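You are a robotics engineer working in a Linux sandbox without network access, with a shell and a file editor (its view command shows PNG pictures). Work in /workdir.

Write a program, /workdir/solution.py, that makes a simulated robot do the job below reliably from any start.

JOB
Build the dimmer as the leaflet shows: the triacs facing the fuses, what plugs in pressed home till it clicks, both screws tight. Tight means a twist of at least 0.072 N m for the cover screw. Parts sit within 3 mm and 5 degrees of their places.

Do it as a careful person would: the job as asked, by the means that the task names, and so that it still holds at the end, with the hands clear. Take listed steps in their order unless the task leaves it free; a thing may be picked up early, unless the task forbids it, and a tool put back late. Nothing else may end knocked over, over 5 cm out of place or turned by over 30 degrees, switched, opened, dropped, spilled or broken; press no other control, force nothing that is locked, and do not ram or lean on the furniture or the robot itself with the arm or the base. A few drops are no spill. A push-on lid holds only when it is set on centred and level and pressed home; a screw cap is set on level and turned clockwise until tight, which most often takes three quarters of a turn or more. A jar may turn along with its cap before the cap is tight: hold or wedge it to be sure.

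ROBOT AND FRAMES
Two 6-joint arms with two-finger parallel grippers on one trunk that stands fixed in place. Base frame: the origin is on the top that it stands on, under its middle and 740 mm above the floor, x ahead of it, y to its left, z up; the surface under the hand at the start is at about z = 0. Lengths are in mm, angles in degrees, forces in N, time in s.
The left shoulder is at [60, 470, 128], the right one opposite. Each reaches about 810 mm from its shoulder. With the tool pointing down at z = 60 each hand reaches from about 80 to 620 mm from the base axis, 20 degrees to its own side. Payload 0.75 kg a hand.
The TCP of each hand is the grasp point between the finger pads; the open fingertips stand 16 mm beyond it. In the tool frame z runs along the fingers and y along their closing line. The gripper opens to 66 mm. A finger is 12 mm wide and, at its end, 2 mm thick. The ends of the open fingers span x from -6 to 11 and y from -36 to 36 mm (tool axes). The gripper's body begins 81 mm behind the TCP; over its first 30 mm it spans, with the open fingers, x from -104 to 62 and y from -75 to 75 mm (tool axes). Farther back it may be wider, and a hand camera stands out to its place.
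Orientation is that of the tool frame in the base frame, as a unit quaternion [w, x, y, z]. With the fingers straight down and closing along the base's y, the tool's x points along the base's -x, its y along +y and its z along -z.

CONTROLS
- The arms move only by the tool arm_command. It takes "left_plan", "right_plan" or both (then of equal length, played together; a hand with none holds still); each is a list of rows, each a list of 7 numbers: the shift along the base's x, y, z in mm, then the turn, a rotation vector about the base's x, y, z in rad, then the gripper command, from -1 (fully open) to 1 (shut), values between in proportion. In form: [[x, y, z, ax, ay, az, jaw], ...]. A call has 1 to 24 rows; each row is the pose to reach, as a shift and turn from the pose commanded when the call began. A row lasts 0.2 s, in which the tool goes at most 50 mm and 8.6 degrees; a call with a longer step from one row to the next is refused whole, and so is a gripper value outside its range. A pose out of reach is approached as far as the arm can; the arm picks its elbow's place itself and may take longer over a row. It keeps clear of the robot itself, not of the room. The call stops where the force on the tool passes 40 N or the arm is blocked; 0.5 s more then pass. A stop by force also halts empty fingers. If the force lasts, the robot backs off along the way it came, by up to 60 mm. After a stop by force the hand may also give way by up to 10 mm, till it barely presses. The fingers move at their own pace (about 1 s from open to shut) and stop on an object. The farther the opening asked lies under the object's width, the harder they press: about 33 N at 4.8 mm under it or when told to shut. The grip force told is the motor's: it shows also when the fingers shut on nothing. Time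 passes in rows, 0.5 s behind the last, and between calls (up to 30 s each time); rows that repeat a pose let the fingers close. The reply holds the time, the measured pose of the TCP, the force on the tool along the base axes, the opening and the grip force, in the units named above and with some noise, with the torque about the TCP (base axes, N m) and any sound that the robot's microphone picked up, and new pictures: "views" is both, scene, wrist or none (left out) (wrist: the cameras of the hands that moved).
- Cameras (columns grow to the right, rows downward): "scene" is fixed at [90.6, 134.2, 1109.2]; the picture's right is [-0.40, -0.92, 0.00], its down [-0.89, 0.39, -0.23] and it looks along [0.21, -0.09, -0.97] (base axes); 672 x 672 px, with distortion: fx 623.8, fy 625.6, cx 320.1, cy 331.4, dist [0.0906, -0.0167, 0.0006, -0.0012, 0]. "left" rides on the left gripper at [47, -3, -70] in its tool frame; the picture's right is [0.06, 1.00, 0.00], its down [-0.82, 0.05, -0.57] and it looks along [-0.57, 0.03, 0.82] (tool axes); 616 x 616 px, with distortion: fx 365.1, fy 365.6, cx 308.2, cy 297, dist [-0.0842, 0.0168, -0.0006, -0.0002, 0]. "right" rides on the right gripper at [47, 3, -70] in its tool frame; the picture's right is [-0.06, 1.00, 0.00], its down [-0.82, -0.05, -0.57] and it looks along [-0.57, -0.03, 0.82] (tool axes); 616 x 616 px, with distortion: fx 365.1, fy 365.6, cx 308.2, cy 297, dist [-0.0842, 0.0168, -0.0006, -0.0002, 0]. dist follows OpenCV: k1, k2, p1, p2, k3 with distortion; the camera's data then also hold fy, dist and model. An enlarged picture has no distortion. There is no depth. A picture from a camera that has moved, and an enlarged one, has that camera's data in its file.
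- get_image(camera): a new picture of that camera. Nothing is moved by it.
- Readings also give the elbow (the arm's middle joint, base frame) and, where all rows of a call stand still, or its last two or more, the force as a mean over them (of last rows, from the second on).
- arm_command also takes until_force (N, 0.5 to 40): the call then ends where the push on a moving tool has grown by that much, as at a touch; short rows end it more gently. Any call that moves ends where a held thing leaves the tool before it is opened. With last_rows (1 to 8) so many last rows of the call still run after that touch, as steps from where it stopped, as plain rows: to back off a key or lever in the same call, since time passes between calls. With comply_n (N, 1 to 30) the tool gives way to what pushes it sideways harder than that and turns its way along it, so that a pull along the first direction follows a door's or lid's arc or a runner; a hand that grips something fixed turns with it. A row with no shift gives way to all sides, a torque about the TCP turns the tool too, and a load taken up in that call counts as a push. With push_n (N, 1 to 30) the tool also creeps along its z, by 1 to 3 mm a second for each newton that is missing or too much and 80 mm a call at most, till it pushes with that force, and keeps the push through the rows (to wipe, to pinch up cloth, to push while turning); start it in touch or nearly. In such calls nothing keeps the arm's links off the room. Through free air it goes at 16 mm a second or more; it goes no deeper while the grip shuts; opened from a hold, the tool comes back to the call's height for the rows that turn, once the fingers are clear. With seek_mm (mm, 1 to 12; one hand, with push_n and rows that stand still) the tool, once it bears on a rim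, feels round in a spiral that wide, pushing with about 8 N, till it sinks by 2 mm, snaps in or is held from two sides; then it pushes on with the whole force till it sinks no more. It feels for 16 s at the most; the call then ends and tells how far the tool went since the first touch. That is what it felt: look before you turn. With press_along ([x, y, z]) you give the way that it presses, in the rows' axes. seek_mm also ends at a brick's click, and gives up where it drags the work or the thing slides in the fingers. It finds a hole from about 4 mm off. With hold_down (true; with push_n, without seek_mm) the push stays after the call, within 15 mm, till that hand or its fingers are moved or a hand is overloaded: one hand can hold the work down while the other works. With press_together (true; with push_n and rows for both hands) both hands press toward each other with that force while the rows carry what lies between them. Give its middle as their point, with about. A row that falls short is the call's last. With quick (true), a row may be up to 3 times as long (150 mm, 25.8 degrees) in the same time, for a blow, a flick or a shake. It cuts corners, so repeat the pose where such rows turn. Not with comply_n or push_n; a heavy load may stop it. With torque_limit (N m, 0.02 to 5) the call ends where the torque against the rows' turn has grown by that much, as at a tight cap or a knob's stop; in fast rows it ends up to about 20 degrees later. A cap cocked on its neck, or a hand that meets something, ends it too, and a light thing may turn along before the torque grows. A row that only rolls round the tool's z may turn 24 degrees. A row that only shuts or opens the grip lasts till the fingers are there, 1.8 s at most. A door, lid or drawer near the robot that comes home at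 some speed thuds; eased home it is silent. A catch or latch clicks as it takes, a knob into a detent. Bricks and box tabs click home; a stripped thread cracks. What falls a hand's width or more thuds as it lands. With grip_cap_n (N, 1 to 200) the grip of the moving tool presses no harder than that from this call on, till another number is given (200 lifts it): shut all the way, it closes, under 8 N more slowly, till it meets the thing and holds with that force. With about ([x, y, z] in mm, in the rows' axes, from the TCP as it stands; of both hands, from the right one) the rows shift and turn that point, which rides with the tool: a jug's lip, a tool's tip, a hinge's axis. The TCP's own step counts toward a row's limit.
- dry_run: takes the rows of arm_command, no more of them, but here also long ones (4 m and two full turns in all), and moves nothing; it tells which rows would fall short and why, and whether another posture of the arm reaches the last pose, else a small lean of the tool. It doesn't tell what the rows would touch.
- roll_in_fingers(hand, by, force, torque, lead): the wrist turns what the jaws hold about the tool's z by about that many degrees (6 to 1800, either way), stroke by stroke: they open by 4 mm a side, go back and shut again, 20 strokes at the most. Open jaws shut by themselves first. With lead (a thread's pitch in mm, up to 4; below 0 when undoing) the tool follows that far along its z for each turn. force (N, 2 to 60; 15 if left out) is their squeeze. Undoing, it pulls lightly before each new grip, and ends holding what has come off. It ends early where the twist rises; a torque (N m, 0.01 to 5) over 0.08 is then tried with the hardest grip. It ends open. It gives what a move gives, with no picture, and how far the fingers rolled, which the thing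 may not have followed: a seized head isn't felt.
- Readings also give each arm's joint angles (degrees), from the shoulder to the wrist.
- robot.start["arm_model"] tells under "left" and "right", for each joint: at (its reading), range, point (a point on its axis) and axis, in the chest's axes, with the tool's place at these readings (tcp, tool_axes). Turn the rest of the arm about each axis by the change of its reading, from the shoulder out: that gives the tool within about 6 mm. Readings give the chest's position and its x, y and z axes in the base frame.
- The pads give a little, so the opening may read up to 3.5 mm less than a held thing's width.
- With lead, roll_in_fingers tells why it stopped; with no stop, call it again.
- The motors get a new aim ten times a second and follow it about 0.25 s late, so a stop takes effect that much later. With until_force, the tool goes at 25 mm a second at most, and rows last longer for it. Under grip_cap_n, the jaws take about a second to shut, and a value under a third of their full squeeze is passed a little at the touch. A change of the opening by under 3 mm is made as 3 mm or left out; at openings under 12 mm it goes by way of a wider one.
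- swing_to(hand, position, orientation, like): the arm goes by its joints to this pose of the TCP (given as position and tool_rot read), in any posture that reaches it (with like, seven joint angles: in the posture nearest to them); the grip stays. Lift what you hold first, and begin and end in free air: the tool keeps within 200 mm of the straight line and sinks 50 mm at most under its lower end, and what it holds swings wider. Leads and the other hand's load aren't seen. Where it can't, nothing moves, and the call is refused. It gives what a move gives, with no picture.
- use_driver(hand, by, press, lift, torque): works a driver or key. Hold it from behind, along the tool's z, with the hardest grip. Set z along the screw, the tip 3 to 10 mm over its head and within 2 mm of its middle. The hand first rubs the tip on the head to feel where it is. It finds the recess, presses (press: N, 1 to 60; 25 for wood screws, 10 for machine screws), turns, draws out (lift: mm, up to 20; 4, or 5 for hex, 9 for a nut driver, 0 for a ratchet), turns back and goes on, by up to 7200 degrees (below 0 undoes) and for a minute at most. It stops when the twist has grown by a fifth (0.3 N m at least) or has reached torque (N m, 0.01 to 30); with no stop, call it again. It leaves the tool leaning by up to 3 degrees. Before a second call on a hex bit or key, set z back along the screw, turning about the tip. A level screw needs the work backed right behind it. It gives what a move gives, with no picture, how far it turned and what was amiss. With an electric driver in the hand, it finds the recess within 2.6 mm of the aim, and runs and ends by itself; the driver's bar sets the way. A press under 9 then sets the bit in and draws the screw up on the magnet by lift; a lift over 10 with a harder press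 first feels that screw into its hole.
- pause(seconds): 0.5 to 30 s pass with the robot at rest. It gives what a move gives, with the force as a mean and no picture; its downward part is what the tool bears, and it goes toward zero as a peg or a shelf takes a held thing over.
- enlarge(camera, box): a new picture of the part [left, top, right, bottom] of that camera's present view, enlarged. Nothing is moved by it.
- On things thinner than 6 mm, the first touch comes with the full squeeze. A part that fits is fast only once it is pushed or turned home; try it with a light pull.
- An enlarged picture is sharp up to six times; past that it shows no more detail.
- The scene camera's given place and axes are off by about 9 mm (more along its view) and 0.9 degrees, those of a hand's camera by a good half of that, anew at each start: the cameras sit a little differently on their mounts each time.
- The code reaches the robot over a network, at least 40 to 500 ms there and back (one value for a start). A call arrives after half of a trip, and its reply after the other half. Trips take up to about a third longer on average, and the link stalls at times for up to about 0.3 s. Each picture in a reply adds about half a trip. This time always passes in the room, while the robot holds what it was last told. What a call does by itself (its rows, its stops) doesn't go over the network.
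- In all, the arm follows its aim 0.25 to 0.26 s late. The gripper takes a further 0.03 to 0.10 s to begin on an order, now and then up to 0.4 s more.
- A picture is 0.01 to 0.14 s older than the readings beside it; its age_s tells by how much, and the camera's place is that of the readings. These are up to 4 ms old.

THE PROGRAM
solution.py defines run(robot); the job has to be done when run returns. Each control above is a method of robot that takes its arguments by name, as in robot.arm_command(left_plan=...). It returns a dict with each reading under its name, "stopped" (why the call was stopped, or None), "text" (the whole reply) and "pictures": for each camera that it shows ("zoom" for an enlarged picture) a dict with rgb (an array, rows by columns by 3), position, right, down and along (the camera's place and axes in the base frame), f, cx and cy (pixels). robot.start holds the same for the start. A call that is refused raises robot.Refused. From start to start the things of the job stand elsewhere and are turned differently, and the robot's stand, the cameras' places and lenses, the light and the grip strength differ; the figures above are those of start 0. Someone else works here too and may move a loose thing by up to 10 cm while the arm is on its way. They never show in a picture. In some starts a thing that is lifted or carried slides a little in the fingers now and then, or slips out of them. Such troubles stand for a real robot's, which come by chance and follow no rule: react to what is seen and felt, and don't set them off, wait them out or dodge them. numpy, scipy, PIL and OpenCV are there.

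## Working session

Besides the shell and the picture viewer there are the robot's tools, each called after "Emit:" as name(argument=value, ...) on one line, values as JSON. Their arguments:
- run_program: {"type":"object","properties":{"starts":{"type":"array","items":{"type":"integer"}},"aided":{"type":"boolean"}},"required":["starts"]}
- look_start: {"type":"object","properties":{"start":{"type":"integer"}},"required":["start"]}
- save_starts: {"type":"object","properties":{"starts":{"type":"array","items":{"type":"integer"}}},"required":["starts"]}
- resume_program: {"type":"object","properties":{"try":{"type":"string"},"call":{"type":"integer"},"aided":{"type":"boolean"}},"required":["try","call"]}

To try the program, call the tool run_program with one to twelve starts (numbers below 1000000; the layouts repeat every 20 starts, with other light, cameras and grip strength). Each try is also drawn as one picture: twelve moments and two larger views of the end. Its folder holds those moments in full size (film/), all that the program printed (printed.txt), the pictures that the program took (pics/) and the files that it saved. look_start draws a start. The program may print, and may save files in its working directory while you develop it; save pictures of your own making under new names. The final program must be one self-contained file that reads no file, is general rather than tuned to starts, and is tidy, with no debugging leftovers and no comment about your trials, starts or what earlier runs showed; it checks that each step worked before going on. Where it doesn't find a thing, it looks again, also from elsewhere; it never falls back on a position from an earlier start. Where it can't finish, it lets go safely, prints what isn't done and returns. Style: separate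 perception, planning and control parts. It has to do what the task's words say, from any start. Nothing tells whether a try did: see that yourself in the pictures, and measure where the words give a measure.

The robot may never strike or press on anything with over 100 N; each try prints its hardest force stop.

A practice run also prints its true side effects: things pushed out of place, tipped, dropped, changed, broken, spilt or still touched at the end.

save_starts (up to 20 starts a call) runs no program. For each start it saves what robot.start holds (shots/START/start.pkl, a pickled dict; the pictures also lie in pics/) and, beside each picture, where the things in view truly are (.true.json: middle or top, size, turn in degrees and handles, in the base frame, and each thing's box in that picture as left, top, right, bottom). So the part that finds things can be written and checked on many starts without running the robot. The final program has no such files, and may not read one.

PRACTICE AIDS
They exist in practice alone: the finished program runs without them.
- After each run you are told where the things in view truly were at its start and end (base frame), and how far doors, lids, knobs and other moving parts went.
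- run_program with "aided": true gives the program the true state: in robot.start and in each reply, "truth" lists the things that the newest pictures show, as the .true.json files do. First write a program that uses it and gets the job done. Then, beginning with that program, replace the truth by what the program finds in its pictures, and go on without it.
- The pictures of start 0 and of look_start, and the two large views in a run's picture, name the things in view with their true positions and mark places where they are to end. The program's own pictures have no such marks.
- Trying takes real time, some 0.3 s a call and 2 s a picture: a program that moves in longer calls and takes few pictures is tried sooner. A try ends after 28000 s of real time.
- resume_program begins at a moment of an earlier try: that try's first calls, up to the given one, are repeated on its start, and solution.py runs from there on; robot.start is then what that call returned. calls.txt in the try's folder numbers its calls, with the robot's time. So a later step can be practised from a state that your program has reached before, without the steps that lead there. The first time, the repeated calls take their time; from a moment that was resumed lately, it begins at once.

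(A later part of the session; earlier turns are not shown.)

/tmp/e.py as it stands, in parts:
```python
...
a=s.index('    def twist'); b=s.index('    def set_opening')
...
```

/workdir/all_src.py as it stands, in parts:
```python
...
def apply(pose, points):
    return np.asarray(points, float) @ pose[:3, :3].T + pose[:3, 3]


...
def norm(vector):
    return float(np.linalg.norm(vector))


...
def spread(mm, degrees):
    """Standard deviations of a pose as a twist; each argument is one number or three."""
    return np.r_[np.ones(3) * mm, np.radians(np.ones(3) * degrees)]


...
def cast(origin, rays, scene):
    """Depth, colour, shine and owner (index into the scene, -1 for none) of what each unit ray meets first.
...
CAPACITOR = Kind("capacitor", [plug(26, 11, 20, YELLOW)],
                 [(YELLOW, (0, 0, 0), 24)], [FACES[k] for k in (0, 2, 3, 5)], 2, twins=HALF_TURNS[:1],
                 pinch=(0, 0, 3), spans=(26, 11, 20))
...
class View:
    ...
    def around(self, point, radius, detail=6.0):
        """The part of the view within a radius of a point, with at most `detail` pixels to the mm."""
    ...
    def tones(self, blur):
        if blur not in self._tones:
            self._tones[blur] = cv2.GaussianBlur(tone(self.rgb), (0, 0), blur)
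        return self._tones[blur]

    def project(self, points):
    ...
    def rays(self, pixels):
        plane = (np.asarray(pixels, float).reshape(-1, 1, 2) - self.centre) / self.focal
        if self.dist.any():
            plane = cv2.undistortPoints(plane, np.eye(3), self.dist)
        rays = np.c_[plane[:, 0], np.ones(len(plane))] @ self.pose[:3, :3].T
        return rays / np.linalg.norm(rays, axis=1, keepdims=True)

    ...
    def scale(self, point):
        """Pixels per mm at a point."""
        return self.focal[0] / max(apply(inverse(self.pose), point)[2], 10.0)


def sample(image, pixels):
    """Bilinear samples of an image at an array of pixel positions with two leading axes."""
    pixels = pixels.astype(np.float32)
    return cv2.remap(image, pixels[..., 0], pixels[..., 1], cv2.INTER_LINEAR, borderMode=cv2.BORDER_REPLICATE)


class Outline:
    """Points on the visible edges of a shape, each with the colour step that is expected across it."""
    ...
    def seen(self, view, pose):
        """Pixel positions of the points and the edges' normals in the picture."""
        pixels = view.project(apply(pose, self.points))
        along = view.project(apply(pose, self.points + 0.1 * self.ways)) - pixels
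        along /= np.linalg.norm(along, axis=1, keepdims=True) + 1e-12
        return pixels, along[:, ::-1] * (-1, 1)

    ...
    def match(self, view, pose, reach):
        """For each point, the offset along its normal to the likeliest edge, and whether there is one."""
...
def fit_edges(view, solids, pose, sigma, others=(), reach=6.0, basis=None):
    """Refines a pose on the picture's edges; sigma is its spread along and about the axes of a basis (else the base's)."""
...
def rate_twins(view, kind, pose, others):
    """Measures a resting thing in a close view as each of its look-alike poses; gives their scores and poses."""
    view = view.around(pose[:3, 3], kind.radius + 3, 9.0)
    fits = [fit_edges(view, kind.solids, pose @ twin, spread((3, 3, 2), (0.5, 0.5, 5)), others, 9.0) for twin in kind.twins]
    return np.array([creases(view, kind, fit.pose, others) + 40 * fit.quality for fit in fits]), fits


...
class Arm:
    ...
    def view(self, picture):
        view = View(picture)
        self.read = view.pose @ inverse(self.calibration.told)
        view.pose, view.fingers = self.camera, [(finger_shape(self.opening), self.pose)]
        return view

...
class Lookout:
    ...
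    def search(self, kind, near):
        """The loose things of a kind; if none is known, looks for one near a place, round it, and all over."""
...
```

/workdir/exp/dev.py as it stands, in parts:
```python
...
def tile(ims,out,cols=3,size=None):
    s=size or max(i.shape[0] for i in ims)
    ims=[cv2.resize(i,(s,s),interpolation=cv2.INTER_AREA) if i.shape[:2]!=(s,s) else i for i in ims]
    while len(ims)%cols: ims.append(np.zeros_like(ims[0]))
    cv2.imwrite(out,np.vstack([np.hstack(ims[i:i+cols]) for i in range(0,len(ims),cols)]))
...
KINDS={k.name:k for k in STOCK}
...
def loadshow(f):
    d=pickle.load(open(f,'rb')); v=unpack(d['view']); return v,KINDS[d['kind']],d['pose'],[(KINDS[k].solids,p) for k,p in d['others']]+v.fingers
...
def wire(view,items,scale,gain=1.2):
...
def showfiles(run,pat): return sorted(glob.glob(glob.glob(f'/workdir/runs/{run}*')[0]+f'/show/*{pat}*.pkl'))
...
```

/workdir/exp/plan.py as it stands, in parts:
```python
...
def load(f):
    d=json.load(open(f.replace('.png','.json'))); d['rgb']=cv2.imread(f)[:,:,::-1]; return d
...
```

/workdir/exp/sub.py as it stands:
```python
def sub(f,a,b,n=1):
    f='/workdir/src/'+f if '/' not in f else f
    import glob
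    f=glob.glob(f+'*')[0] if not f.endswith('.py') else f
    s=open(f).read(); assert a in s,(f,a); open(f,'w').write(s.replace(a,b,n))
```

View /tmp/a.png

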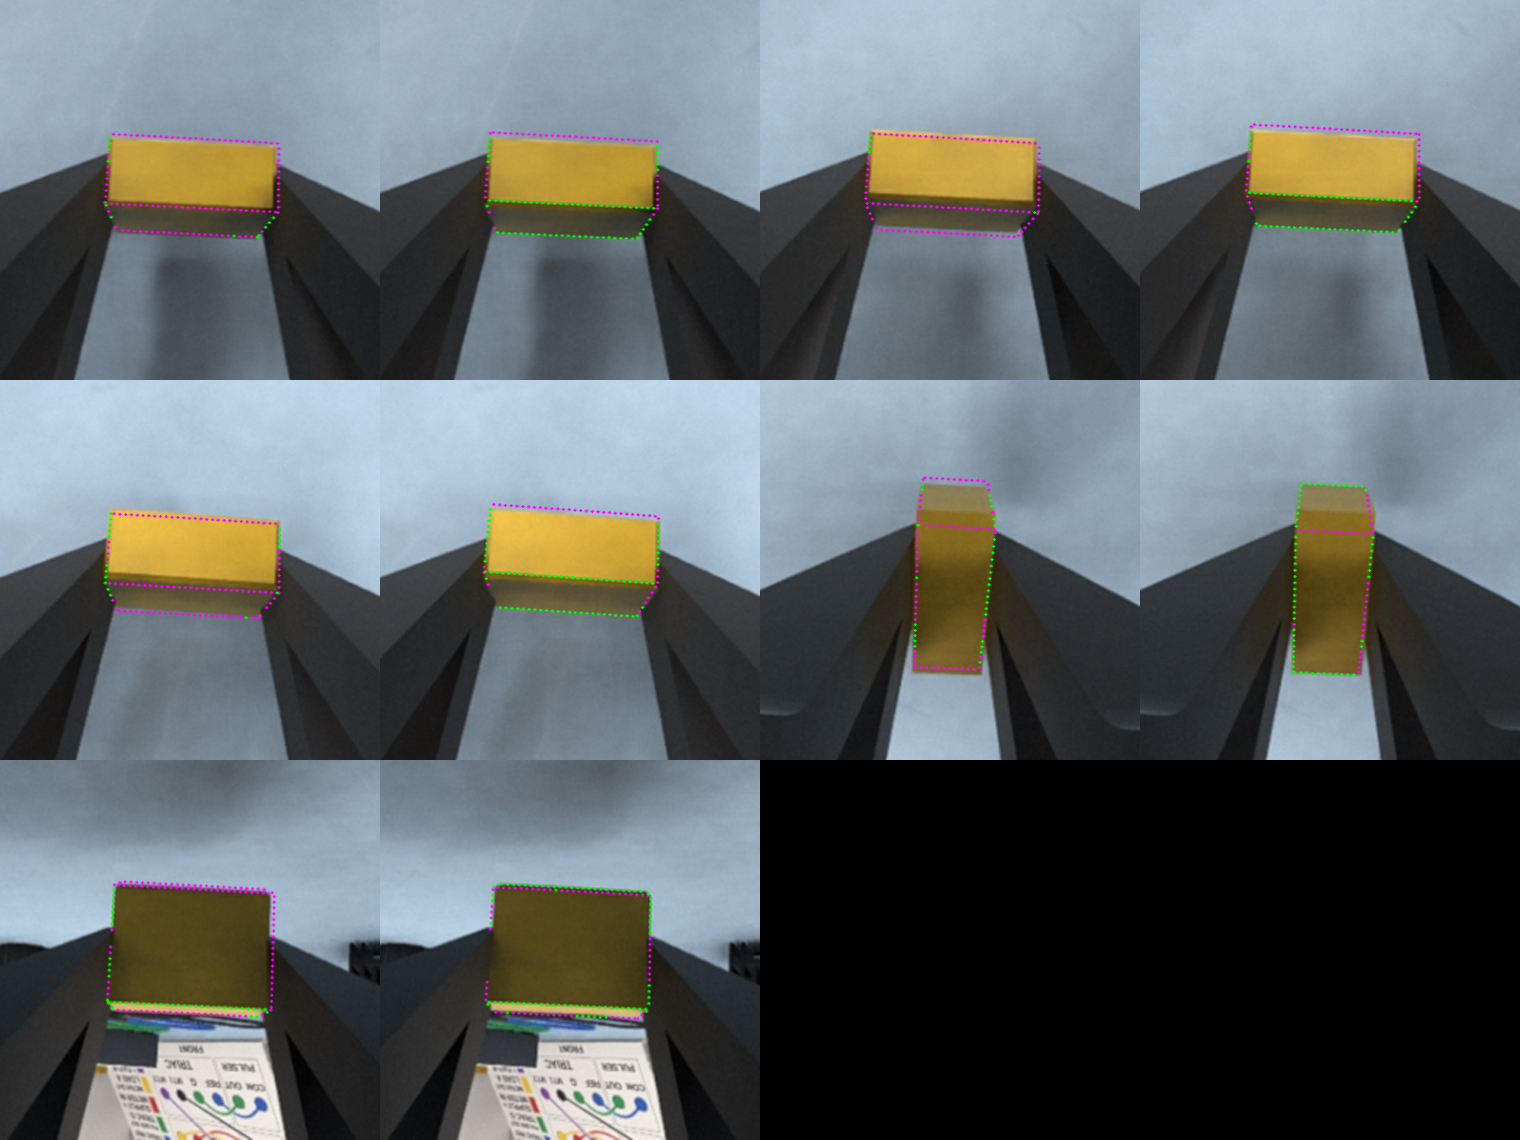

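```bash
cd /workdir && cat > /tmp/t7.py <<'EOF'
from dev import *
ims=[]; seen={}
for f in showfiles('052_start122','twins')+showfiles('052_start114','twins')+showfiles('052_start115','twins'):
    v,k,pose,oth=loadshow(f)
    if seen.get(k.name,0)>=2 or (k is CAPACITOR and '122' in f and not '0422' in f): continue
    seen[k.name]=seen.get(k.name,0)+1
    v=v.around(pose[:3,3],k.radius+2,30); s=400/v.size.max()
    ims+=[cv2.resize(np.clip(v.rgb[:,:,::-1]*1.3,0,255).astype(np.uint8),(400,400)),wire(v,[(k.solids,pose)],s)]
tile(ims[:12],'/tmp/a.png',4,400)
EOF
./py /tmp/t7.py; sed -n '/^def slab/,/^def /p;/^class Solid/,/^class /p' src/b_solids.py
```

```text
class Solid:
    """A convex solid with its face planes and edges.

    `fit` says whether its edges are exact enough to measure a pose by, `solid` whether it is an obstacle,
    `shiny` whether it mirrors its surroundings, so that its brightness can't be foreseen.
    """

    def __init__(self, points, colour=(0, 0, 0), fit=True, solid=True, shiny=False):
        self.points = np.asarray(points, float)
        self.colour, self.fit, self.solid, self.shiny = np.array(colour, float), fit, solid, shiny
        hull = ConvexHull(self.points)
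        _, first = np.unique(np.round(hull.equations, 5) + 0.0, axis=0, return_index=True)
        self.planes = hull.equations[first]
        self.centre = (self.points.min(0) + self.points.max(0)) / 2
        self.radius = np.linalg.norm(self.points - self.centre, axis=1).max()
        edges = []
        for i, others in enumerate(hull.neighbors):
            for k, j in enumerate(others):
                a, b = hull.equations[i, :3], hull.equations[j, :3]
                if i < j and a @ b < 1 - 1e-7:
                    p, q = self.points[np.delete(hull.simplices[i], k)]
                    edges.append(np.r_[p, q, a, b, a @ b < 0.82])
        self.edges = np.array(edges)

    def skin(self, spacing):
        """Points about evenly spread over the surface, its corners and edges included."""
        points = []
        for a, b, c in self.points[ConvexHull(self.points).simplices]:
            n = math.ceil(max(norm(b - a), norm(c - a), norm(c - b)) / spacing)
            i, j = np.triu_indices(n + 1)
            points.append(a + (b - a) * (i / n)[:, None] + (c - a) * ((n - j) / n)[:, None])
        points = np.vstack([self.points, *points])
        _, first = np.unique(np.floor(points / (0.8 * spacing)), axis=0, return_index=True)
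        return points[np.union1d(first, np.arange(len(self.points)))]


class Shape(list):
def slab(levels, colour, x=0.0, y=0.0, **options):
    """A solid of rectangular section; each level is (z, length along x, width along y)."""
    return Solid([(x + i * a / 2, y + j * b / 2, z) for z, a, b in levels for i in (-1, 1) for j in (-1, 1)],
                 colour, **options)


def box(length, width, bottom, top, colour, x=0.0, y=0.0, **options):
```

View /tmp/a.png

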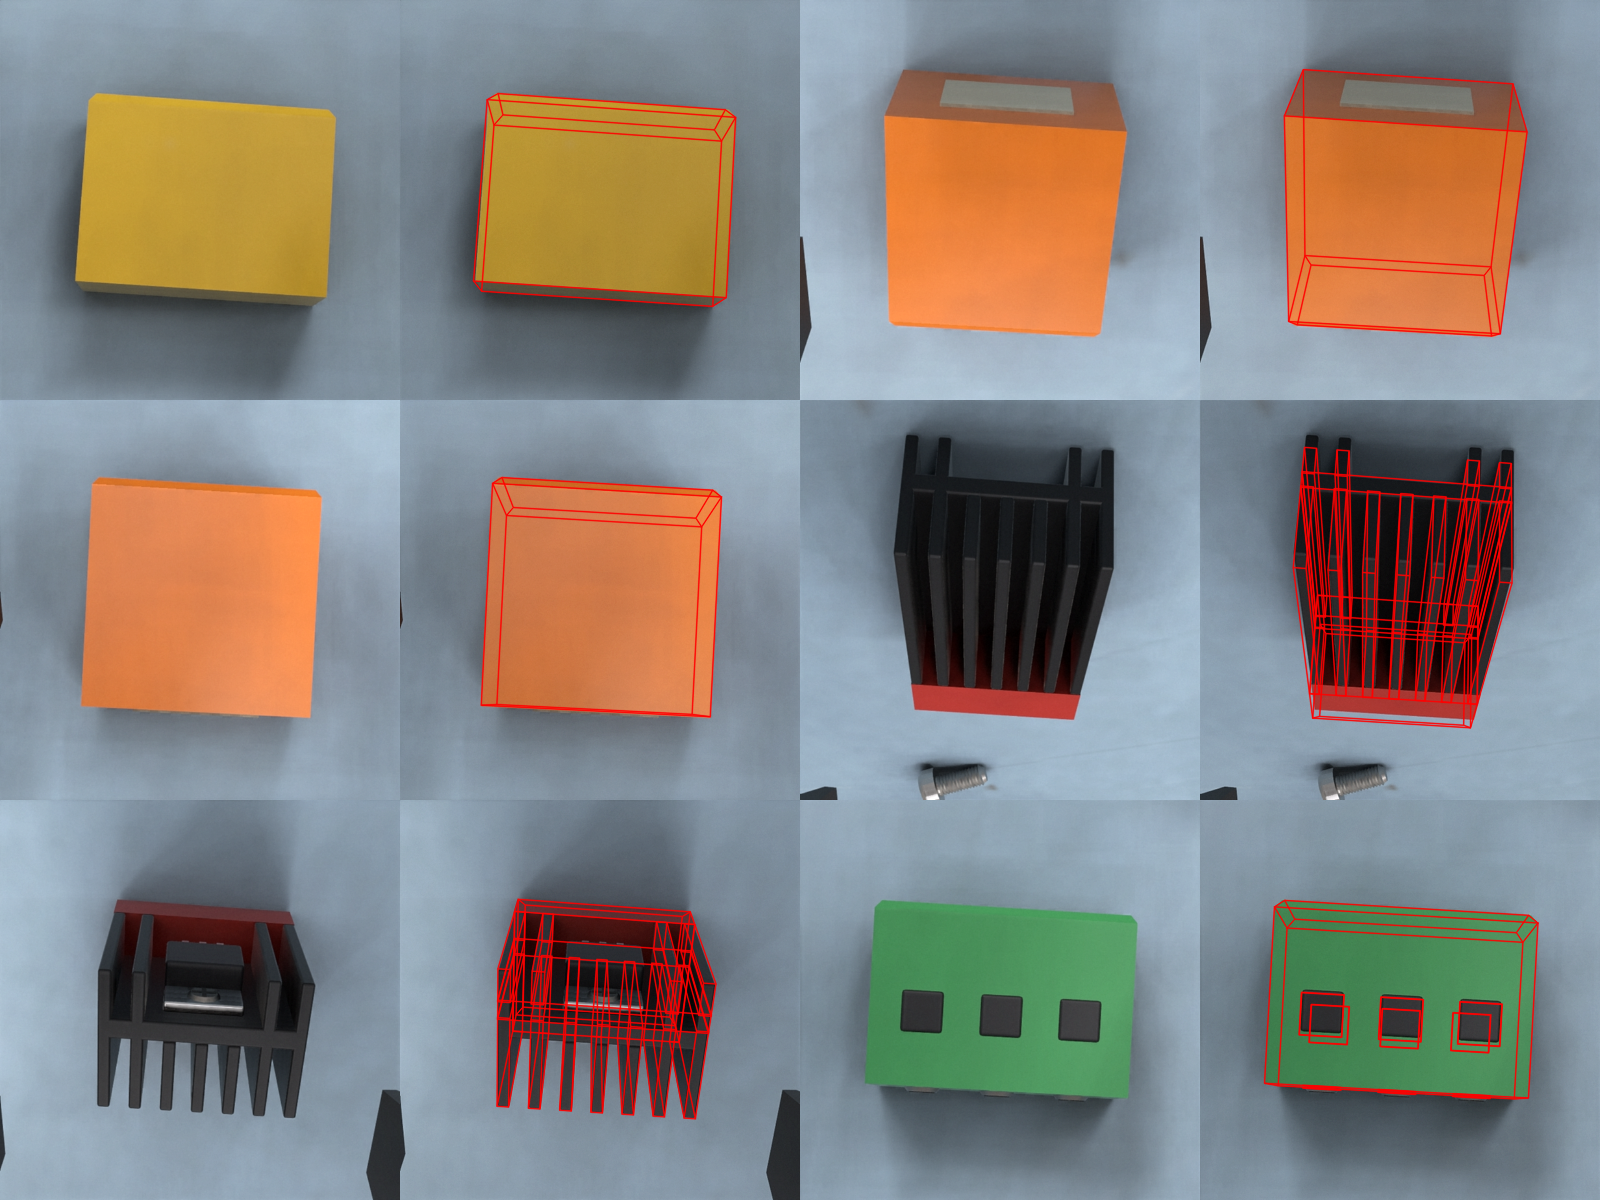

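```bash
cd /workdir && cat > /tmp/t7.py <<'EOF'
from dev import *
ims=[]
for p in ('0239*held','0264*held','0231*twins','0256*twins','0288*twins','0245*measure'):
    v,k,pose,oth=loadshow(showfiles('052_start122',p)[0])
    if 'twins' in p:
        print(p,rate_twins(v,k,pose,v.fingers)[0], v.scale(pose[:3,3]))
    x,y=v.project(pose[:3,3]).astype(int); r=int(20*v.scale(pose[:3,3])); y-=(r//2 if 'meas' in p else 0)
    im=cv2.resize(np.clip(v.rgb[max(y-r,0):y+r,max(x-r,0):x+r,::-1]*1.2,0,255).astype(np.uint8),(500,500),interpolation=cv2.INTER_CUBIC)
    if 'twins' in p:
        for e in k.solids[0].points:
            if e[2]<-9.5: cv2.circle(im,tuple(((v.project(apply(pose,e))-(max(x-r,0),max(y-r,0)))*250/r).astype(int)),3,(0,0,255),-1)
    ims.append(im)
tile(ims,'/tmp/a.png',3,500)
EOF
./py /tmp/t7.py
```

```text
0231*twins [56.28 90.82] 13.519631889060333
0256*twins [58.29 48.41] 13.526922285450878
0288*twins [19.02 80.25] 13.620229387212808
```

View /tmp/a.png

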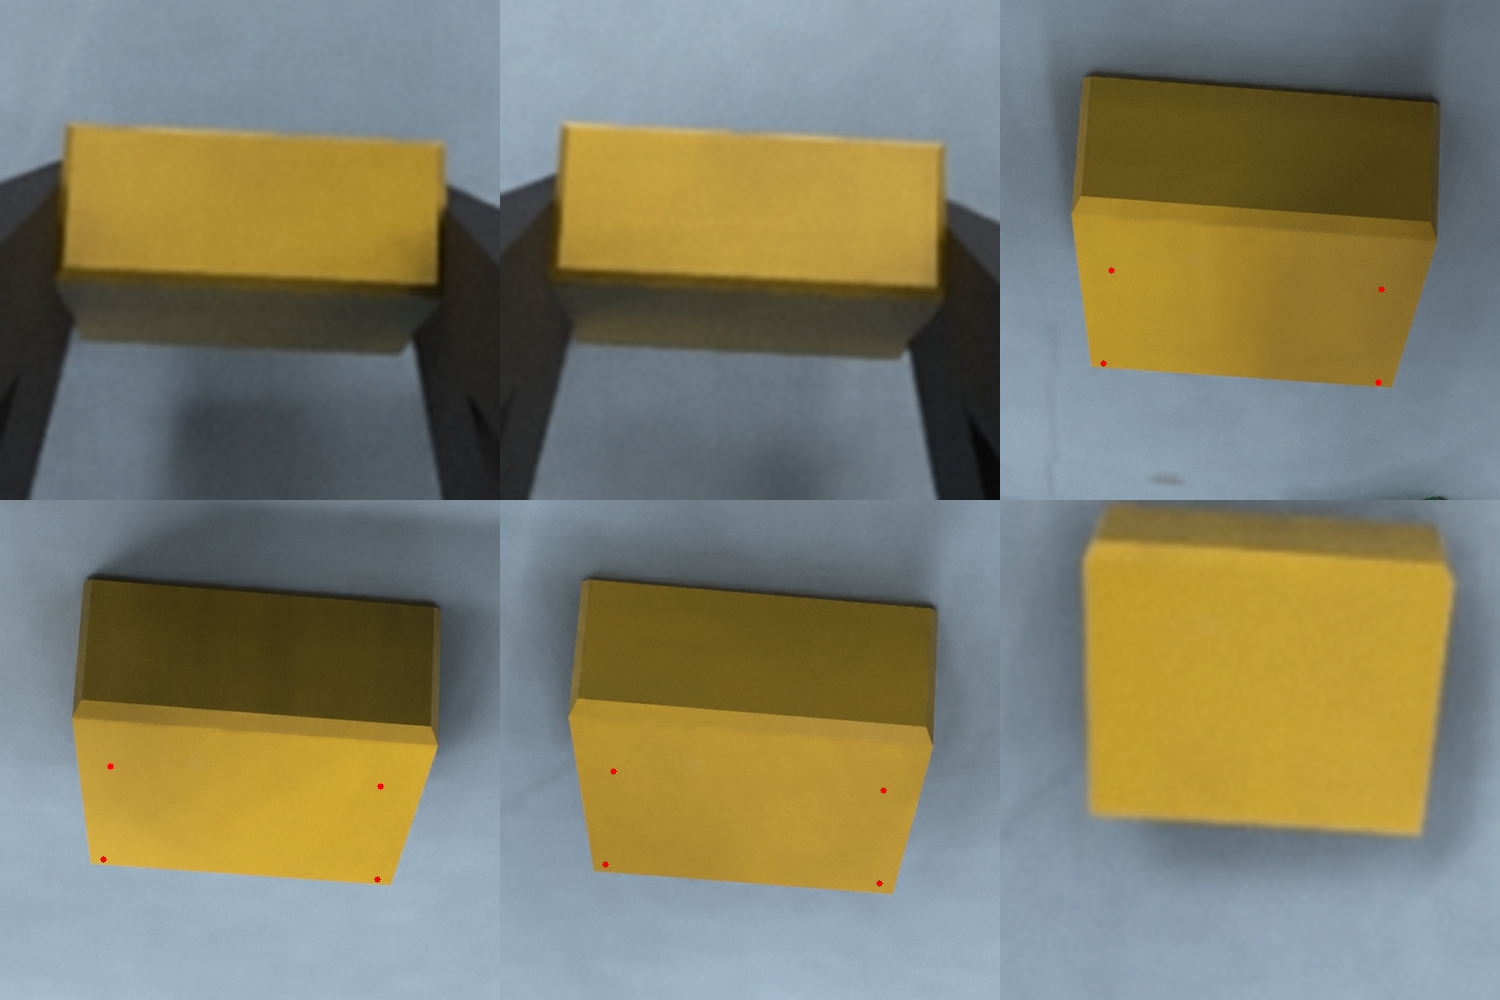

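```bash
cd /workdir && cat > exp/t_tw2.py <<'EOF'
from dev import *
import dev,time
def cases(kinds,runs='0[45]*'):
    for f in sorted(glob.glob(f'/workdir/runs/{runs}/show/*twins.pkl')):
        d=pickle.load(open(f,'rb'))
        if d['kind'] in kinds:
            v,k,pose,oth=loadshow(f); yield f,v,k,pose,oth
if __name__=='__main__':
    ims=[]
    for p in ('0231*twins','0256*twins','0288*twins'):
        v,k,pose,oth=loadshow(showfiles('052_start122',p)[0])
        sc,fits=rate_twins(v,k,pose,oth); print(sc,[(round(f.quality,2),f.count,(f.pose[:3,3]-pose[:3,3])) for f in fits])
        z=v.around(pose[:3,3],k.radius+3,9.0)
        for f in fits: ims.append(wire(z,[(k.solids,f.pose)],500/z.size.max()))
    tile(ims,'/tmp/a.png',3,500)
    import collections; print(collections.Counter(k.name for f,v,k,p,o in cases(KINDS)))
EOF
./py exp/t_tw2.py
```

```text
[56.28 90.82] [(np.float64(0.68), 195, array([ 0.  , -0.01, -0.01])), (np.float64(0.43), 155, array([-0.07,  0.97, -0.01]))]
[58.29 48.41] [(np.float64(0.73), 208, array([-0.06, -0.01, -0.03])), (np.float64(0.58), 207, array([1.39, 0.12, 0.1 ]))]
[19.02 80.25] [(np.float64(0.49), 144, array([ 0.01,  0.  , -0.01])), (np.float64(0.41), 147, array([-0.13,  0.46,  0.09]))]
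Counter({'capacitor': 80, 'triac': 73, 'terminal block': 67, 'relay': 43})
```

View /tmp/a.png

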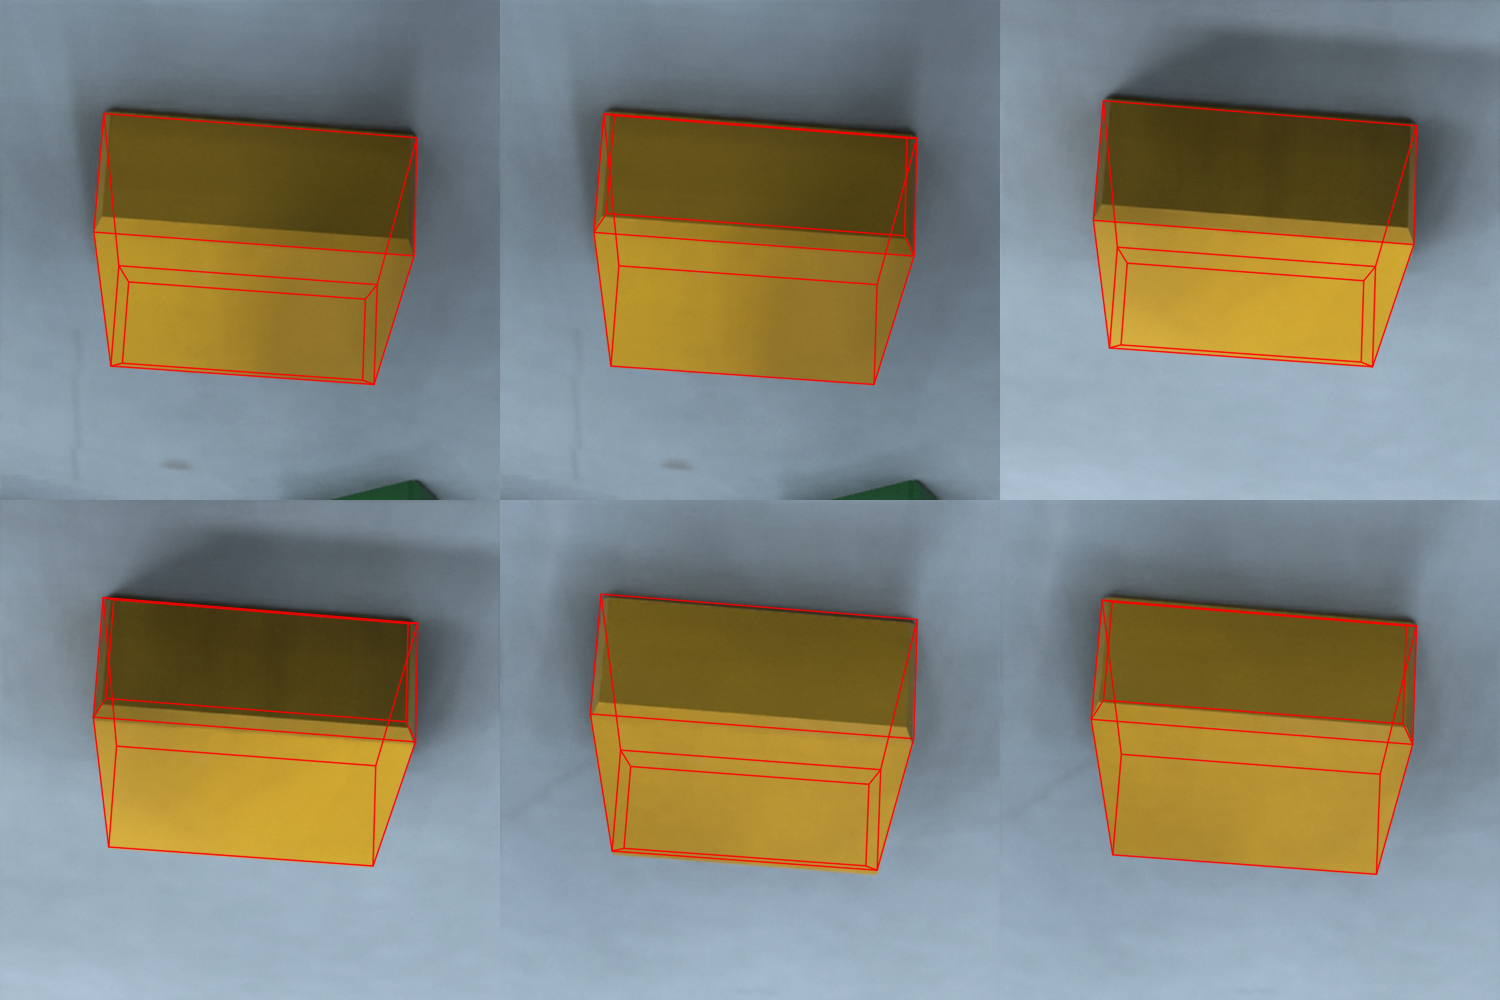

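```bash
cd /workdir && cp -r src bak/src_0300 && ./py - <<'EOF'
from sub import sub
sub('c_','CHAMFER = 1.0','CHAMFER = 0.8')
sub('f_','''    profiles = sample(view.tones(0.7), pixels + np.linspace(-0.6, 0.6, 13)[:, None, None] * scale * normals)
    total = 0.0
    for edge in np.unique(outline.edges[inner]):
        along = inner & (outline.edges == edge)
        if along.sum() > 7:
            steps = np.linalg.norm(np.median(profiles[3:, along] - profiles[:-3, along], axis=1), axis=1)
            strength = steps[1:-1][(steps[1:-1] >= steps[:-2]) & (steps[1:-1] >= steps[2:])].max(initial=0.0)
            total += 0.4 * along.sum() * np.clip(strength / 0.035 - 1.0, -1.0, 1.0)
    return total
''','''    edges = [inner & (outline.edges == edge) for edge in np.unique(outline.edges[inner])]
    across = pixels + np.linspace(-0.6, 0.6, 13)[:, None, None] * scale * normals

    def length(offset):
        profiles, total = sample(view.tones(0.7), across + np.multiply(offset, scale)), 0.0
        for along in edges:
            steps = np.linalg.norm(np.median(profiles[3:, along] - profiles[:-3, along], axis=1), axis=1)
            strength = steps[1:-1][(steps[1:-1] >= steps[:-2]) & (steps[1:-1] >= steps[2:])].max(initial=0.0)
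            total += 0.4 * along.sum() * (along.sum() > 7) * np.clip(strength / 0.035 - 1.0, -1.0, 1.0)
        return total

    return max(map(length, itertools.product((-0.3, 0, 0.3), (-0.8, -0.4, 0, 0.4, 0.8))))
''')
EOF
cat > /tmp/t8.py <<'EOF'
from t_tw2 import *
import re
res=[]; t=time.time()
for f,v,k,pose,oth in cases(sys.argv[1].split(',')):
    n=int(os.path.basename(f)[:4]); old=None
    for l in open(f.split('/show')[0]+'/log.txt'):
        m=re.match(r'\[%d\|\d+\]   twins \[(.*)\]'%n,l)
        if m: old=np.sort(np.array(m[1].split(),float))[::-1]
    sc,fits=rate_twins(v,k,pose,oth or v.fingers)
    res.append((f,k.name,old,sc))
    m=sc[0]-sc[1:].max()
    if m<20: print(f[14:],k.name,old,sc,round(pose[2,2]))
print(len(res),time.time()-t); pickle.dump(res,open('/tmp/tw.pkl','wb'))
EOF
./py /tmp/t8.py capacitor,relay
```

```text
050_start101/show/0230_034_twins.pkl capacitor [49.89 20.03] [61.82 63.17] 0
050_start101/show/0247_037_twins.pkl capacitor [65.56 24.29] [68.1 49.2] 1
050_start101/show/0268_041_twins.pkl capacitor [79.8  73.17] [55.28 78.58] 0
050_start101/show/0309_048_twins.pkl capacitor [48.22 28.94] [49.11 47.52] 0
050_start101/show/0346_055_twins.pkl relay [58.55  8.49  6.52  6.01] [57.92  7.07 60.36  6.75] 0
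050_start101/show/0366_059_twins.pkl relay [56.12 43.84 36.31  6.33] [57.87 76.23 10.25 41.49] 1
050_start102/show/0223_028_twins.pkl capacitor [55.6   5.46] [56.2  52.45] 0
050_start102/show/0240_031_twins.pkl capacitor [62.62 27.91] [64.14 47.37] 1
050_start102/show/0261_035_twins.pkl capacitor [58.64 27.66] [58.27 93.88] 0
050_start102/show/0275_038_twins.pkl capacitor [80.12 66.38] [80.38 66.41] -1
050_start102/show/0297_043_twins.pkl capacitor [44.31 23.24] [45.57 42.11] 0
050_start102/show/0312_046_twins.pkl capacitor [62.73 28.87] [65.66 50.33] 1
050_start102/show/0330_050_twins.pkl relay [ 69.35  39.16  36.61 -23.53] [71.55 87.68 89.15 43.21] 0
050_start102/show/0346_053_twins.pkl relay [62.28 12.33  8.19  6.08] [62.75  6.9  59.68 13.49] 0
050_start102/show/0363_056_twins.pkl relay [65.65 50.6  44.38 23.33] [65.91 83.04 52.94 50.57] 1
050_start103/show/0157_024_twins.pkl capacitor [62.39  3.99] [63.53 53.08] 0
050_start103/show/0191_031_twins.pkl capacitor [64.28 12.77] [65.04 63.36] 0
050_start103/show/0209_035_twins.pkl capacitor [55.41  5.44] [55.29 53.08] 0
050_start103/show/0224_038_twins.pkl capacitor [64.64 30.41] [65.43 48.41] 1
050_start103/show/0242_042_twins.pkl relay [ 59.29  29.57  25.17 -34.44] [58.32 67.54 30.13 26.72] 0
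050_start103/show/0259_046_twins.pkl relay [61.24 13.27  8.34  5.8 ] [61.91  5.12 58.73 14.12] 0
050_start103/show/0275_049_twins.pkl relay [70.69 45.   40.02 12.38] [70.64 81.38 46.75 41.95] 1
050_start104/show/0200_027_twins.pkl capacitor [50.84  7.5 ] [52.79 55.48] 0
050_start104/show/0216_030_twins.pkl capacitor [65.44 29.65] [67.51 49.53] 1
050_start104/show/0254_038_twins.pkl capacitor [53.64  2.11] [41.05 49.88] 0
050_start104/show/0269_041_twins.pkl capacitor [63.15 24.18] [63.06 43.83] 1
050_start104/show/0285_045_twins.pkl relay [62.21  7.65  5.59  3.48] [63.51 58.36  7.27 60.71] 0
050_start104/show/0304_049_twins.pkl relay [56.45 34.32 31.18 -5.25] [56.3  72.98 31.33 32.95] 1
050_start105/show/0197_025_twins.pkl capacitor [54.46  0.45] [54.84 54.93] 0
050_start105/show/0214_028_twins.pkl capacitor [67.06 33.5 ] [67.81 51.33] 1
050_start105/show/0275_040_twins.pkl relay [58.5  11.17  5.21  4.98] [59.42 57.05 42.8  11.05] 0
050_start105/show/0293_044_twins.pkl relay [58.18 18.75 11.36 10.85] [30.26 13.16 62.74 17.18] 0
050_start105/show/0310_047_twins.pkl relay [66.42 44.91 40.37 14.08] [66.59 81.41 48.94 46.88] 1
050_start106/show/0157_022_twins.pkl capacitor [48.44 -1.34] [49.32 46.38] 0
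050_start106/show/0197_030_twins.pkl capacitor [72.89 22.22] [48.17 72.04] 0
050_start106/show/0236_037_twins.pkl relay [ 66.87  32.9   29.33 -43.55] [67.65 85.39 38.49 29.76] 0
050_start106/show/0266_042_twins.pkl relay [57.93 10.53  8.39  6.88] [57.89  9.   62.71 12.93] 0
050_start107/show/0156_022_twins.pkl capacitor [62.53 -9.94] [64.04 55.09] 0
050_start107/show/0174_025_twins.pkl capacitor [47.87  7.69] [48.37 53.06] 0
050_start107/show/0192_028_twins.pkl capacitor [67.95 33.56] [67.95 50.45] 1
050_start107/show/0211_032_twins.pkl capacitor [ 55.61 -22.7 ] [56.15 39.75] 0
050_start107/show/0231_036_twins.pkl capacitor [66.71 32.97] [67.18 49.72] 1
050_start107/show/0270_044_twins.pkl relay [83.65 29.44 29.03  8.47] [55.07 28.79 60.32 32.02] 0
050_start107/show/0287_047_twins.pkl relay [54.34 36.47 32.27  4.2 ] [55.42 72.4  35.47 36.07] 1
050_start108/show/0176_025_twins.pkl capacitor [ 64.04 -12.22] [64.47 47.97] 0
050_start108/show/0192_028_twins.pkl capacitor [47.73  5.4 ] [47.76 49.18] 0
050_start108/show/0264_038_twins.pkl capacitor [66.88 35.26] [66.73 48.73] 1
050_start108/show/0363_045_twins.pkl relay [80.15 27.79 27.51 23.02] [52.91 28.5  66.37 27.15] 0
050_start108/show/0397_052_twins.pkl relay [72.4  42.48 34.88 -7.61] [72.8  52.93 16.01 55.71] 0
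050_start108/show/0413_055_twins.pkl relay [64.89 47.23 46.2  13.27] [65.13 46.41 43.35 48.53] 1
050_start109/show/0181_026_twins.pkl capacitor [53.96  8.15] [54.5  55.34] 0
050_start109/show/0198_029_twins.pkl capacitor [61.21 27.46] [67.96 48.79] 1
050_start109/show/0235_036_twins.pkl capacitor [60.49 31.01] [67.08 52.83] 1
050_start109/show/0254_040_twins.pkl relay [58.83  6.84  5.75  2.8 ] [59.65 59.31 16.21 39.36] 0
050_start109/show/0273_044_twins.pkl relay [ 66.46  36.02  26.89 -26.31] [67.28 80.4  24.39 49.3 ] 0
050_start109/show/0288_047_twins.pkl relay [72.4  50.87 39.53  3.21] [72.   83.13 51.82 63.28] 0
050_start109/show/0304_050_twins.pkl relay [60.85 41.17 37.95 14.83] [60.8  43.8  44.66 74.36] 1
050_start110/show/0186_024_twins.pkl capacitor [76.99 25.11] [52.   34.49] 0
050_start110/show/0234_032_twins.pkl capacitor [ 61.29 -13.29] [61.68 44.11] 0
052_start114/show/0155_022_twins.pkl capacitor [47.42  0.71] [22.63 49.52] 0
052_start114/show/0192_029_twins.pkl capacitor [70.02 25.76] [73.11 54.02] 0
052_start114/show/0256_039_twins.pkl relay [ 80.07  26.18  24.08 -29.75] [79.41 79.71 31.27 51.24] 0
052_start114/show/0276_043_twins.pkl relay [65.35 45.1  41.68 15.53] [65.45 43.22 46.   44.37] 1
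052_start115/show/0199_028_twins.pkl capacitor [72.76 72.3 ] [47.76 72.08] 0
052_start117/show/0242_032_twins.pkl capacitor [80.02 24.87] [52.68 42.1 ] 0
052_start117/show/0284_041_twins.pkl capacitor [ 50.47 -28.81] [52.28 43.78] 0
052_start117/show/0303_045_twins.pkl capacitor [80.66 29.41] [56.61 79.08] 0
052_start117/show/0340_052_twins.pkl relay [54.19 30.41 27.86 26.4 ] [54.47 29.71 81.86 27.14] 0
052_start117/show/0357_055_twins.pkl relay [87.26 33.02 32.35 31.4 ] [58.68 32.58 85.   33.26] 0
052_start117/show/0393_062_twins.pkl relay [84.01 31.96 29.28 28.17] [55.22 31.66 56.74 28.25] 0
052_start117/show/0409_065_twins.pkl relay [54.48 34.79 33.04 -5.99] [54.81 33.87 -5.   35.79] 1
052_start119/show/0175_022_twins.pkl capacitor [63.7  15.32] [64.47 61.09] 0
052_start119/show/0194_026_twins.pkl capacitor [67.36 33.87] [67.11 48.38] 1
052_start119/show/0233_033_twins.pkl capacitor [54.55  8.75] [53.05 54.56] 0
052_start119/show/0249_036_twins.pkl capacitor [67.85 32.29] [67.7  47.94] 1
052_start119/show/0279_042_twins.pkl relay [56.39  2.83  2.69 -1.43] [56.66 56.34 -0.03 26.55] 0
052_start119/show/0297_046_twins.pkl relay [61.76 38.31 37.06  9.03] [61.63 75.63 11.51 39.49] 1
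052_start122/show/0231_028_twins.pkl capacitor [56.28 46.44] [ 56.07 100.07] 0
052_start122/show/0256_033_twins.pkl capacitor [58.64 21.28] [ 58.43 102.67] 0
052_start122/show/0271_036_twins.pkl capacitor [ -5.04 -35.95] [ -4.02 -19.46] 1
052_start122/show/0288_042_twins.pkl capacitor [18.03 15.  ] [51.19 90.13] 0
052_start122/show/0347_052_twins.pkl capacitor [ -1.32 -29.71] [-4.4  -8.03] 1
052_start122/show/0422_065_twins.pkl capacitor [78.49 27.55] [52.28 78.25] 0
052_start122/show/0458_072_twins.pkl relay [ 64.86  30.62  29.88 -28.1 ] [64.97 31.17 85.73 31.53] 0
052_start122/show/0474_075_twins.pkl relay [62.58  7.11  6.53  3.55] [63.65  6.43 59.54  8.27] 0
052_start122/show/0491_078_twins.pkl relay [64.97 44.85 42.79  7.37] [65.21 79.98 46.11 47.07] 1
123 8.148822546005249
```

```bash
cd /workdir && cat > /tmp/t9.py <<'EOF'
from t_tw2 import *
import re
def make(half,step,thr,minlen):
  def creases(view, kind, pose, others):
    scale = view.scale(pose[:3, 3])
    outline = Outline(view, kind.solids, pose, others, 0.4 * scale, 4000, 0.0)
    if not len(outline.points):
        return 0.0
    pixels, normals = outline.seen(view, pose)
    beside = view.rays([pixels - 0.45 * scale * normals, pixels + 0.45 * scale * normals])
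    inner = (cast(view.pose[:3, 3], beside, [(kind.solids, pose), *others])[3].reshape(2, -1) == 0).all(0)
    offsets=np.arange(-1.5,1.51,0.1)
    profiles = sample(view.tones(0.7), pixels + offsets[:, None, None] * scale * normals)
    shifts=np.array(list(itertools.product(np.arange(-0.4,0.41,step),np.arange(-0.8,0.81,step))))
    total = np.zeros(len(shifts))
    for edge in np.unique(outline.edges[inner]):
        along = inner & (outline.edges == edge)
        if along.sum() > minlen:
            steps = np.linalg.norm(np.median(profiles[3:, along] - profiles[:-3, along], axis=1), axis=1)
            peaks = steps[1:-1]*((steps[1:-1] >= steps[:-2]) & (steps[1:-1] >= steps[2:]))
            at=offsets[1:-4]+0.15
            near=np.abs(at-(shifts@normals[along].mean(0))[:,None])<half
            total += 0.4 * along.sum() * np.clip((near*peaks).max(1) / thr - 1.0, -1.0, 1.0)
    return total.max()
  return creases
data=[]
for f,v,k,pose,oth in cases(sys.argv[1].split(',')):
    if re.search('122/show/0(271|347|304)',f): continue
    right=1 if re.search('122/show/0(231|256|288)',f) else 0
    view=v.around(pose[:3,3],k.radius+3,9.0); oth=v.fingers
    fits=[fit_edges(view,k.solids,pose@t,spread((3,3,2),(0.5,0.5,5)),oth,9.0) for t in k.twins]
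    data.append((f,view,k,fits,oth,right))
for par in [(0.15,0.1,0.035,7),(0.2,0.2,0.035,7),(0.25,0.2,0.035,7),(0.2,0.2,0.02,7),(0.2,0.2,0.012,7)]:
    c=make(*par); ms=[]
    for f,view,k,fits,oth,right in data:
        sc=np.array([c(view,k,x.pose,oth)+40*x.quality for x in fits]); ms.append((round(sc[right]-np.delete(sc,right).max(),1),f[18:39],k.name[:3]))
    ms.sort(); print(par,np.percentile([m[0] for m in ms],[5,25,50]),[(float(a),b[5:8]+b[-7:-3],c) for a,b,c in ms[:8]])
EOF
./py /tmp/t9.py capacitor,relay
```

```text
(0.15, 0.1, 0.035, 7) [-2.3  8.4 27.9] [(-45.6, '1020261', 'cap'), (-16.1, '1090164', 'cap'), (-6.5, '1140192', 'cap'), (-5.8, '1020275', 'cap'), (-4.3, '1070174', 'cap'), (-2.4, '1010346', 'rel'), (-2.3, '1040200', 'cap'), (-1.9, '1190233', 'cap')]
(0.2, 0.2, 0.035, 7) [-1.92  8.4  27.9 ] [(-45.6, '1020261', 'cap'), (-16.1, '1090164', 'cap'), (-6.5, '1140192', 'cap'), (-4.3, '1070174', 'cap'), (-2.4, '1010346', 'rel'), (-2.3, '1040200', 'cap'), (-1.9, '1190233', 'cap'), (-1.4, '1080192', 'cap')]
(0.25, 0.2, 0.035, 7) [-4.41  2.68 20.4 ] [(-45.6, '1020261', 'cap'), (-27.1, '1090288', 'rel'), (-17.8, '1070287', 'rel'), (-17.1, '1090273', 'rel'), (-12.4, '1030242', 'rel'), (-6.5, '1140192', 'cap'), (-4.3, '1070174', 'cap'), (-2.4, '1010346', 'rel')]
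(0.2, 0.2, 0.02, 7) [-2.3   3.77 23.  ] [(-45.6, '1020261', 'cap'), (-11.8, '1090164', 'cap'), (-9.8, '1070156', 'cap'), (-6.5, '1140192', 'cap'), (-4.3, '1070174', 'cap'), (-2.4, '1010346', 'rel'), (-2.3, '1040200', 'cap'), (-1.9, '1190233', 'cap')]
(0.2, 0.2, 0.012, 7) [-3.63  2.68 15.65] [(-45.6, '1020261', 'cap'), (-17.9, '1090273', 'rel'), (-17.6, '1080176', 'cap'), (-17.5, '1070156', 'cap'), (-6.5, '1140192', 'cap'), (-4.3, '1070174', 'cap'), (-3.6, '1090164', 'cap'), (-2.4, '1010346', 'rel')]
```

```bash
cd /workdir && cat > /tmp/t9.py <<'EOF'
from t_tw2 import *
import re
offsets=np.arange(-1.5,1.51,0.1); at=offsets[1:-4]+0.15
def feats(view, kind, pose, others,beside_):
    scale = view.scale(pose[:3, 3])
    outline = Outline(view, kind.solids, pose, others, 0.4 * scale, 4000, 0.0)
    pixels, normals = outline.seen(view, pose)
    beside = view.rays([pixels - beside_ * scale * normals, pixels + beside_ * scale * normals])
    inner = (cast(view.pose[:3, 3], beside, [(kind.solids, pose), *others])[3].reshape(2, -1) == 0).all(0)
    profiles = sample(view.tones(0.7), pixels + offsets[:, None, None] * scale * normals); out=[]
    for edge in np.unique(outline.edges[inner]):
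        along = inner & (outline.edges == edge)
        if along.sum() > 7:
            steps = np.linalg.norm(np.median(profiles[3:, along] - profiles[:-3, along], axis=1), axis=1)
            out.append((0.4*along.sum(),normals[along].mean(0),steps[1:-1]*((steps[1:-1] >= steps[:-2]) & (steps[1:-1] >= steps[2:]))))
    return out
shifts=np.array(list(itertools.product(np.arange(-0.4,0.41,0.2),np.arange(-0.8,0.81,0.2))))
def score(F,half,thr,cap,p):
    total=np.zeros(len(shifts))
    for L,n,peaks in F:
        near=np.abs(at-(shifts@n)[:,None])<half
        e=np.clip((near*peaks).max(1)/thr-1,-1,1)
        total+=min(L,cap)*np.where(e<0,p*e,e)
    return total.max()*10/min(cap,20)
data=[]
for f,v,k,pose,oth in cases(KINDS):
    if re.search('122/show/0(271|347|304)',f): continue
    right=1 if re.search('122/show/0(231|256|288)|102/show/0261',f) else 0
    view=v.around(pose[:3,3],k.radius+3,9.0); oth=v.fingers
    fits=[fit_edges(view,k.solids,pose@t,spread((3,3,2),(0.5,0.5,5)),oth,9.0) for t in k.twins]
    data.append((f,k,[x.quality for x in fits],{b:[feats(view,k,x.pose,oth,b) for x in fits] for b in (0.4,0.5,0.65)},right))
res=[]
for b,half,thr,cap,p in itertools.product((0.4,0.5,0.65),(0.15,0.25),(0.02,0.035,0.06),(8,14,40),(0.3,0.6,1.0)):
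    S=[np.array([score(x,half,thr,cap,p) for x in F[b]]) for f,k,q,F,right in data]
    for w in (0,15,30,60):
        ms=[]
        for s,(f,k,q,F,right) in zip(S,data):
            sc=s+w*np.array(q); ms.append((round(sc[right]-np.delete(sc,right).max(),1),f[18:39],k.name[:3]))
        ms.sort(); m=np.array([x[0] for x in ms]); med=np.median([x[0] for x in ms if x[2] in('cap','rel')])
        res.append((np.minimum(m/med,0.3).mean(),(b,half,thr,cap,p,w),med,[(float(a),b[5:8]+b[-7:-3],c) for a,b,c in ms[:7]]))
res.sort(key=lambda r:-r[0])
for r in res[:8]: print(*r)
EOF
time ./py /tmp/t9.py
```

```text
0.26412343470483 (0.4, 0.15, 0.035, 14, 0.6, 30) 10.75 [(-21.5, '1080509', 'tri'), (-4.5, '1020275', 'cap'), (-4.0, '1140192', 'cap'), (-3.0, '1060266', 'rel'), (-2.8, '1050293', 'rel'), (-2.1, '1070270', 'rel'), (-1.5, '1010346', 'rel')]
0.26269230769230767 (0.4, 0.15, 0.035, 40, 0.3, 15) 5.75 [(-10.6, '1050363', 'tri'), (-5.6, '1080509', 'tri'), (-2.4, '1140192', 'cap'), (-1.5, '1020275', 'cap'), (-1.0, '1050293', 'rel'), (-0.9, '1040200', 'cap'), (-0.8, '1010346', 'rel')]
0.26218075028419857 (0.4, 0.15, 0.035, 14, 0.6, 15) 10.149999999999999 [(-18.2, '1080509', 'tri'), (-4.5, '1020275', 'cap'), (-2.0, '1140192', 'cap'), (-1.5, '1060266', 'rel'), (-1.4, '1050293', 'rel'), (-1.1, '1070270', 'rel'), (-0.8, '1010346', 'rel')]
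0.2619871794871795 (0.4, 0.15, 0.035, 40, 0.3, 30) 7.2 [(-13.8, '1050363', 'tri'), (-8.9, '1080509', 'tri'), (-4.4, '1140192', 'cap'), (-2.4, '1050293', 'rel'), (-2.2, '1060266', 'rel'), (-1.6, '1020275', 'cap'), (-1.6, '1040200', 'cap')]
0.2605281285878301 (0.4, 0.15, 0.035, 14, 0.3, 30) 6.7 [(-11.7, '1080509', 'tri'), (-4.0, '1140192', 'cap'), (-3.0, '1060266', 'rel'), (-2.8, '1050293', 'rel'), (-2.2, '1020403', 'tri'), (-2.1, '1070270', 'rel'), (-1.7, '1090341', 'tri')]
0.2599651931778628 (0.4, 0.15, 0.035, 40, 0.6, 30) 11.05 [(-18.7, '1050363', 'tri'), (-12.1, '1080509', 'tri'), (-7.6, '1020275', 'cap'), (-4.4, '1140192', 'cap'), (-2.4, '1050293', 'rel'), (-2.2, '1060266', 'rel'), (-1.6, '1040200', 'cap')]
0.25945221445221445 (0.4, 0.15, 0.035, 14, 0.6, 60) 11.55 [(-28.0, '1080509', 'tri'), (-8.0, '1140192', 'cap'), (-6.0, '1060266', 'rel'), (-5.5, '1050293', 'rel'), (-4.7, '1020275', 'cap'), (-4.3, '1070270', 'rel'), (-3.1, '1010346', 'rel')]
0.25886446886446884 (0.4, 0.15, 0.035, 40, 0.6, 15) 10.5 [(-15.5, '1050363', 'tri'), (-8.9, '1080509', 'tri'), (-7.6, '1020275', 'cap'), (-2.4, '1140192', 'cap'), (-1.0, '1050293', 'rel'), (-0.9, '1040200', 'cap'), (-0.8, '1010346', 'rel')]/tmp/t9.py:40: RuntimeWarning: divide by zero encountered in divide
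  res.append((np.minimum(m/med,0.3).mean(),(b,half,thr,cap,p,w),med,[(float(a),b[5:8]+b[-7:-3],c) for a,b,c in ms[:7]]))
/tmp/t9.py:40: RuntimeWarning: invalid value encountered in divide
  res.append((np.minimum(m/med,0.3).mean(),(b,half,thr,cap,p,w),med,[(float(a),b[5:8]+b[-7:-3],c) for a,b,c in ms[:7]]))

real	0m58.275s
user	0m57.914s
sys	0m0.551s
```

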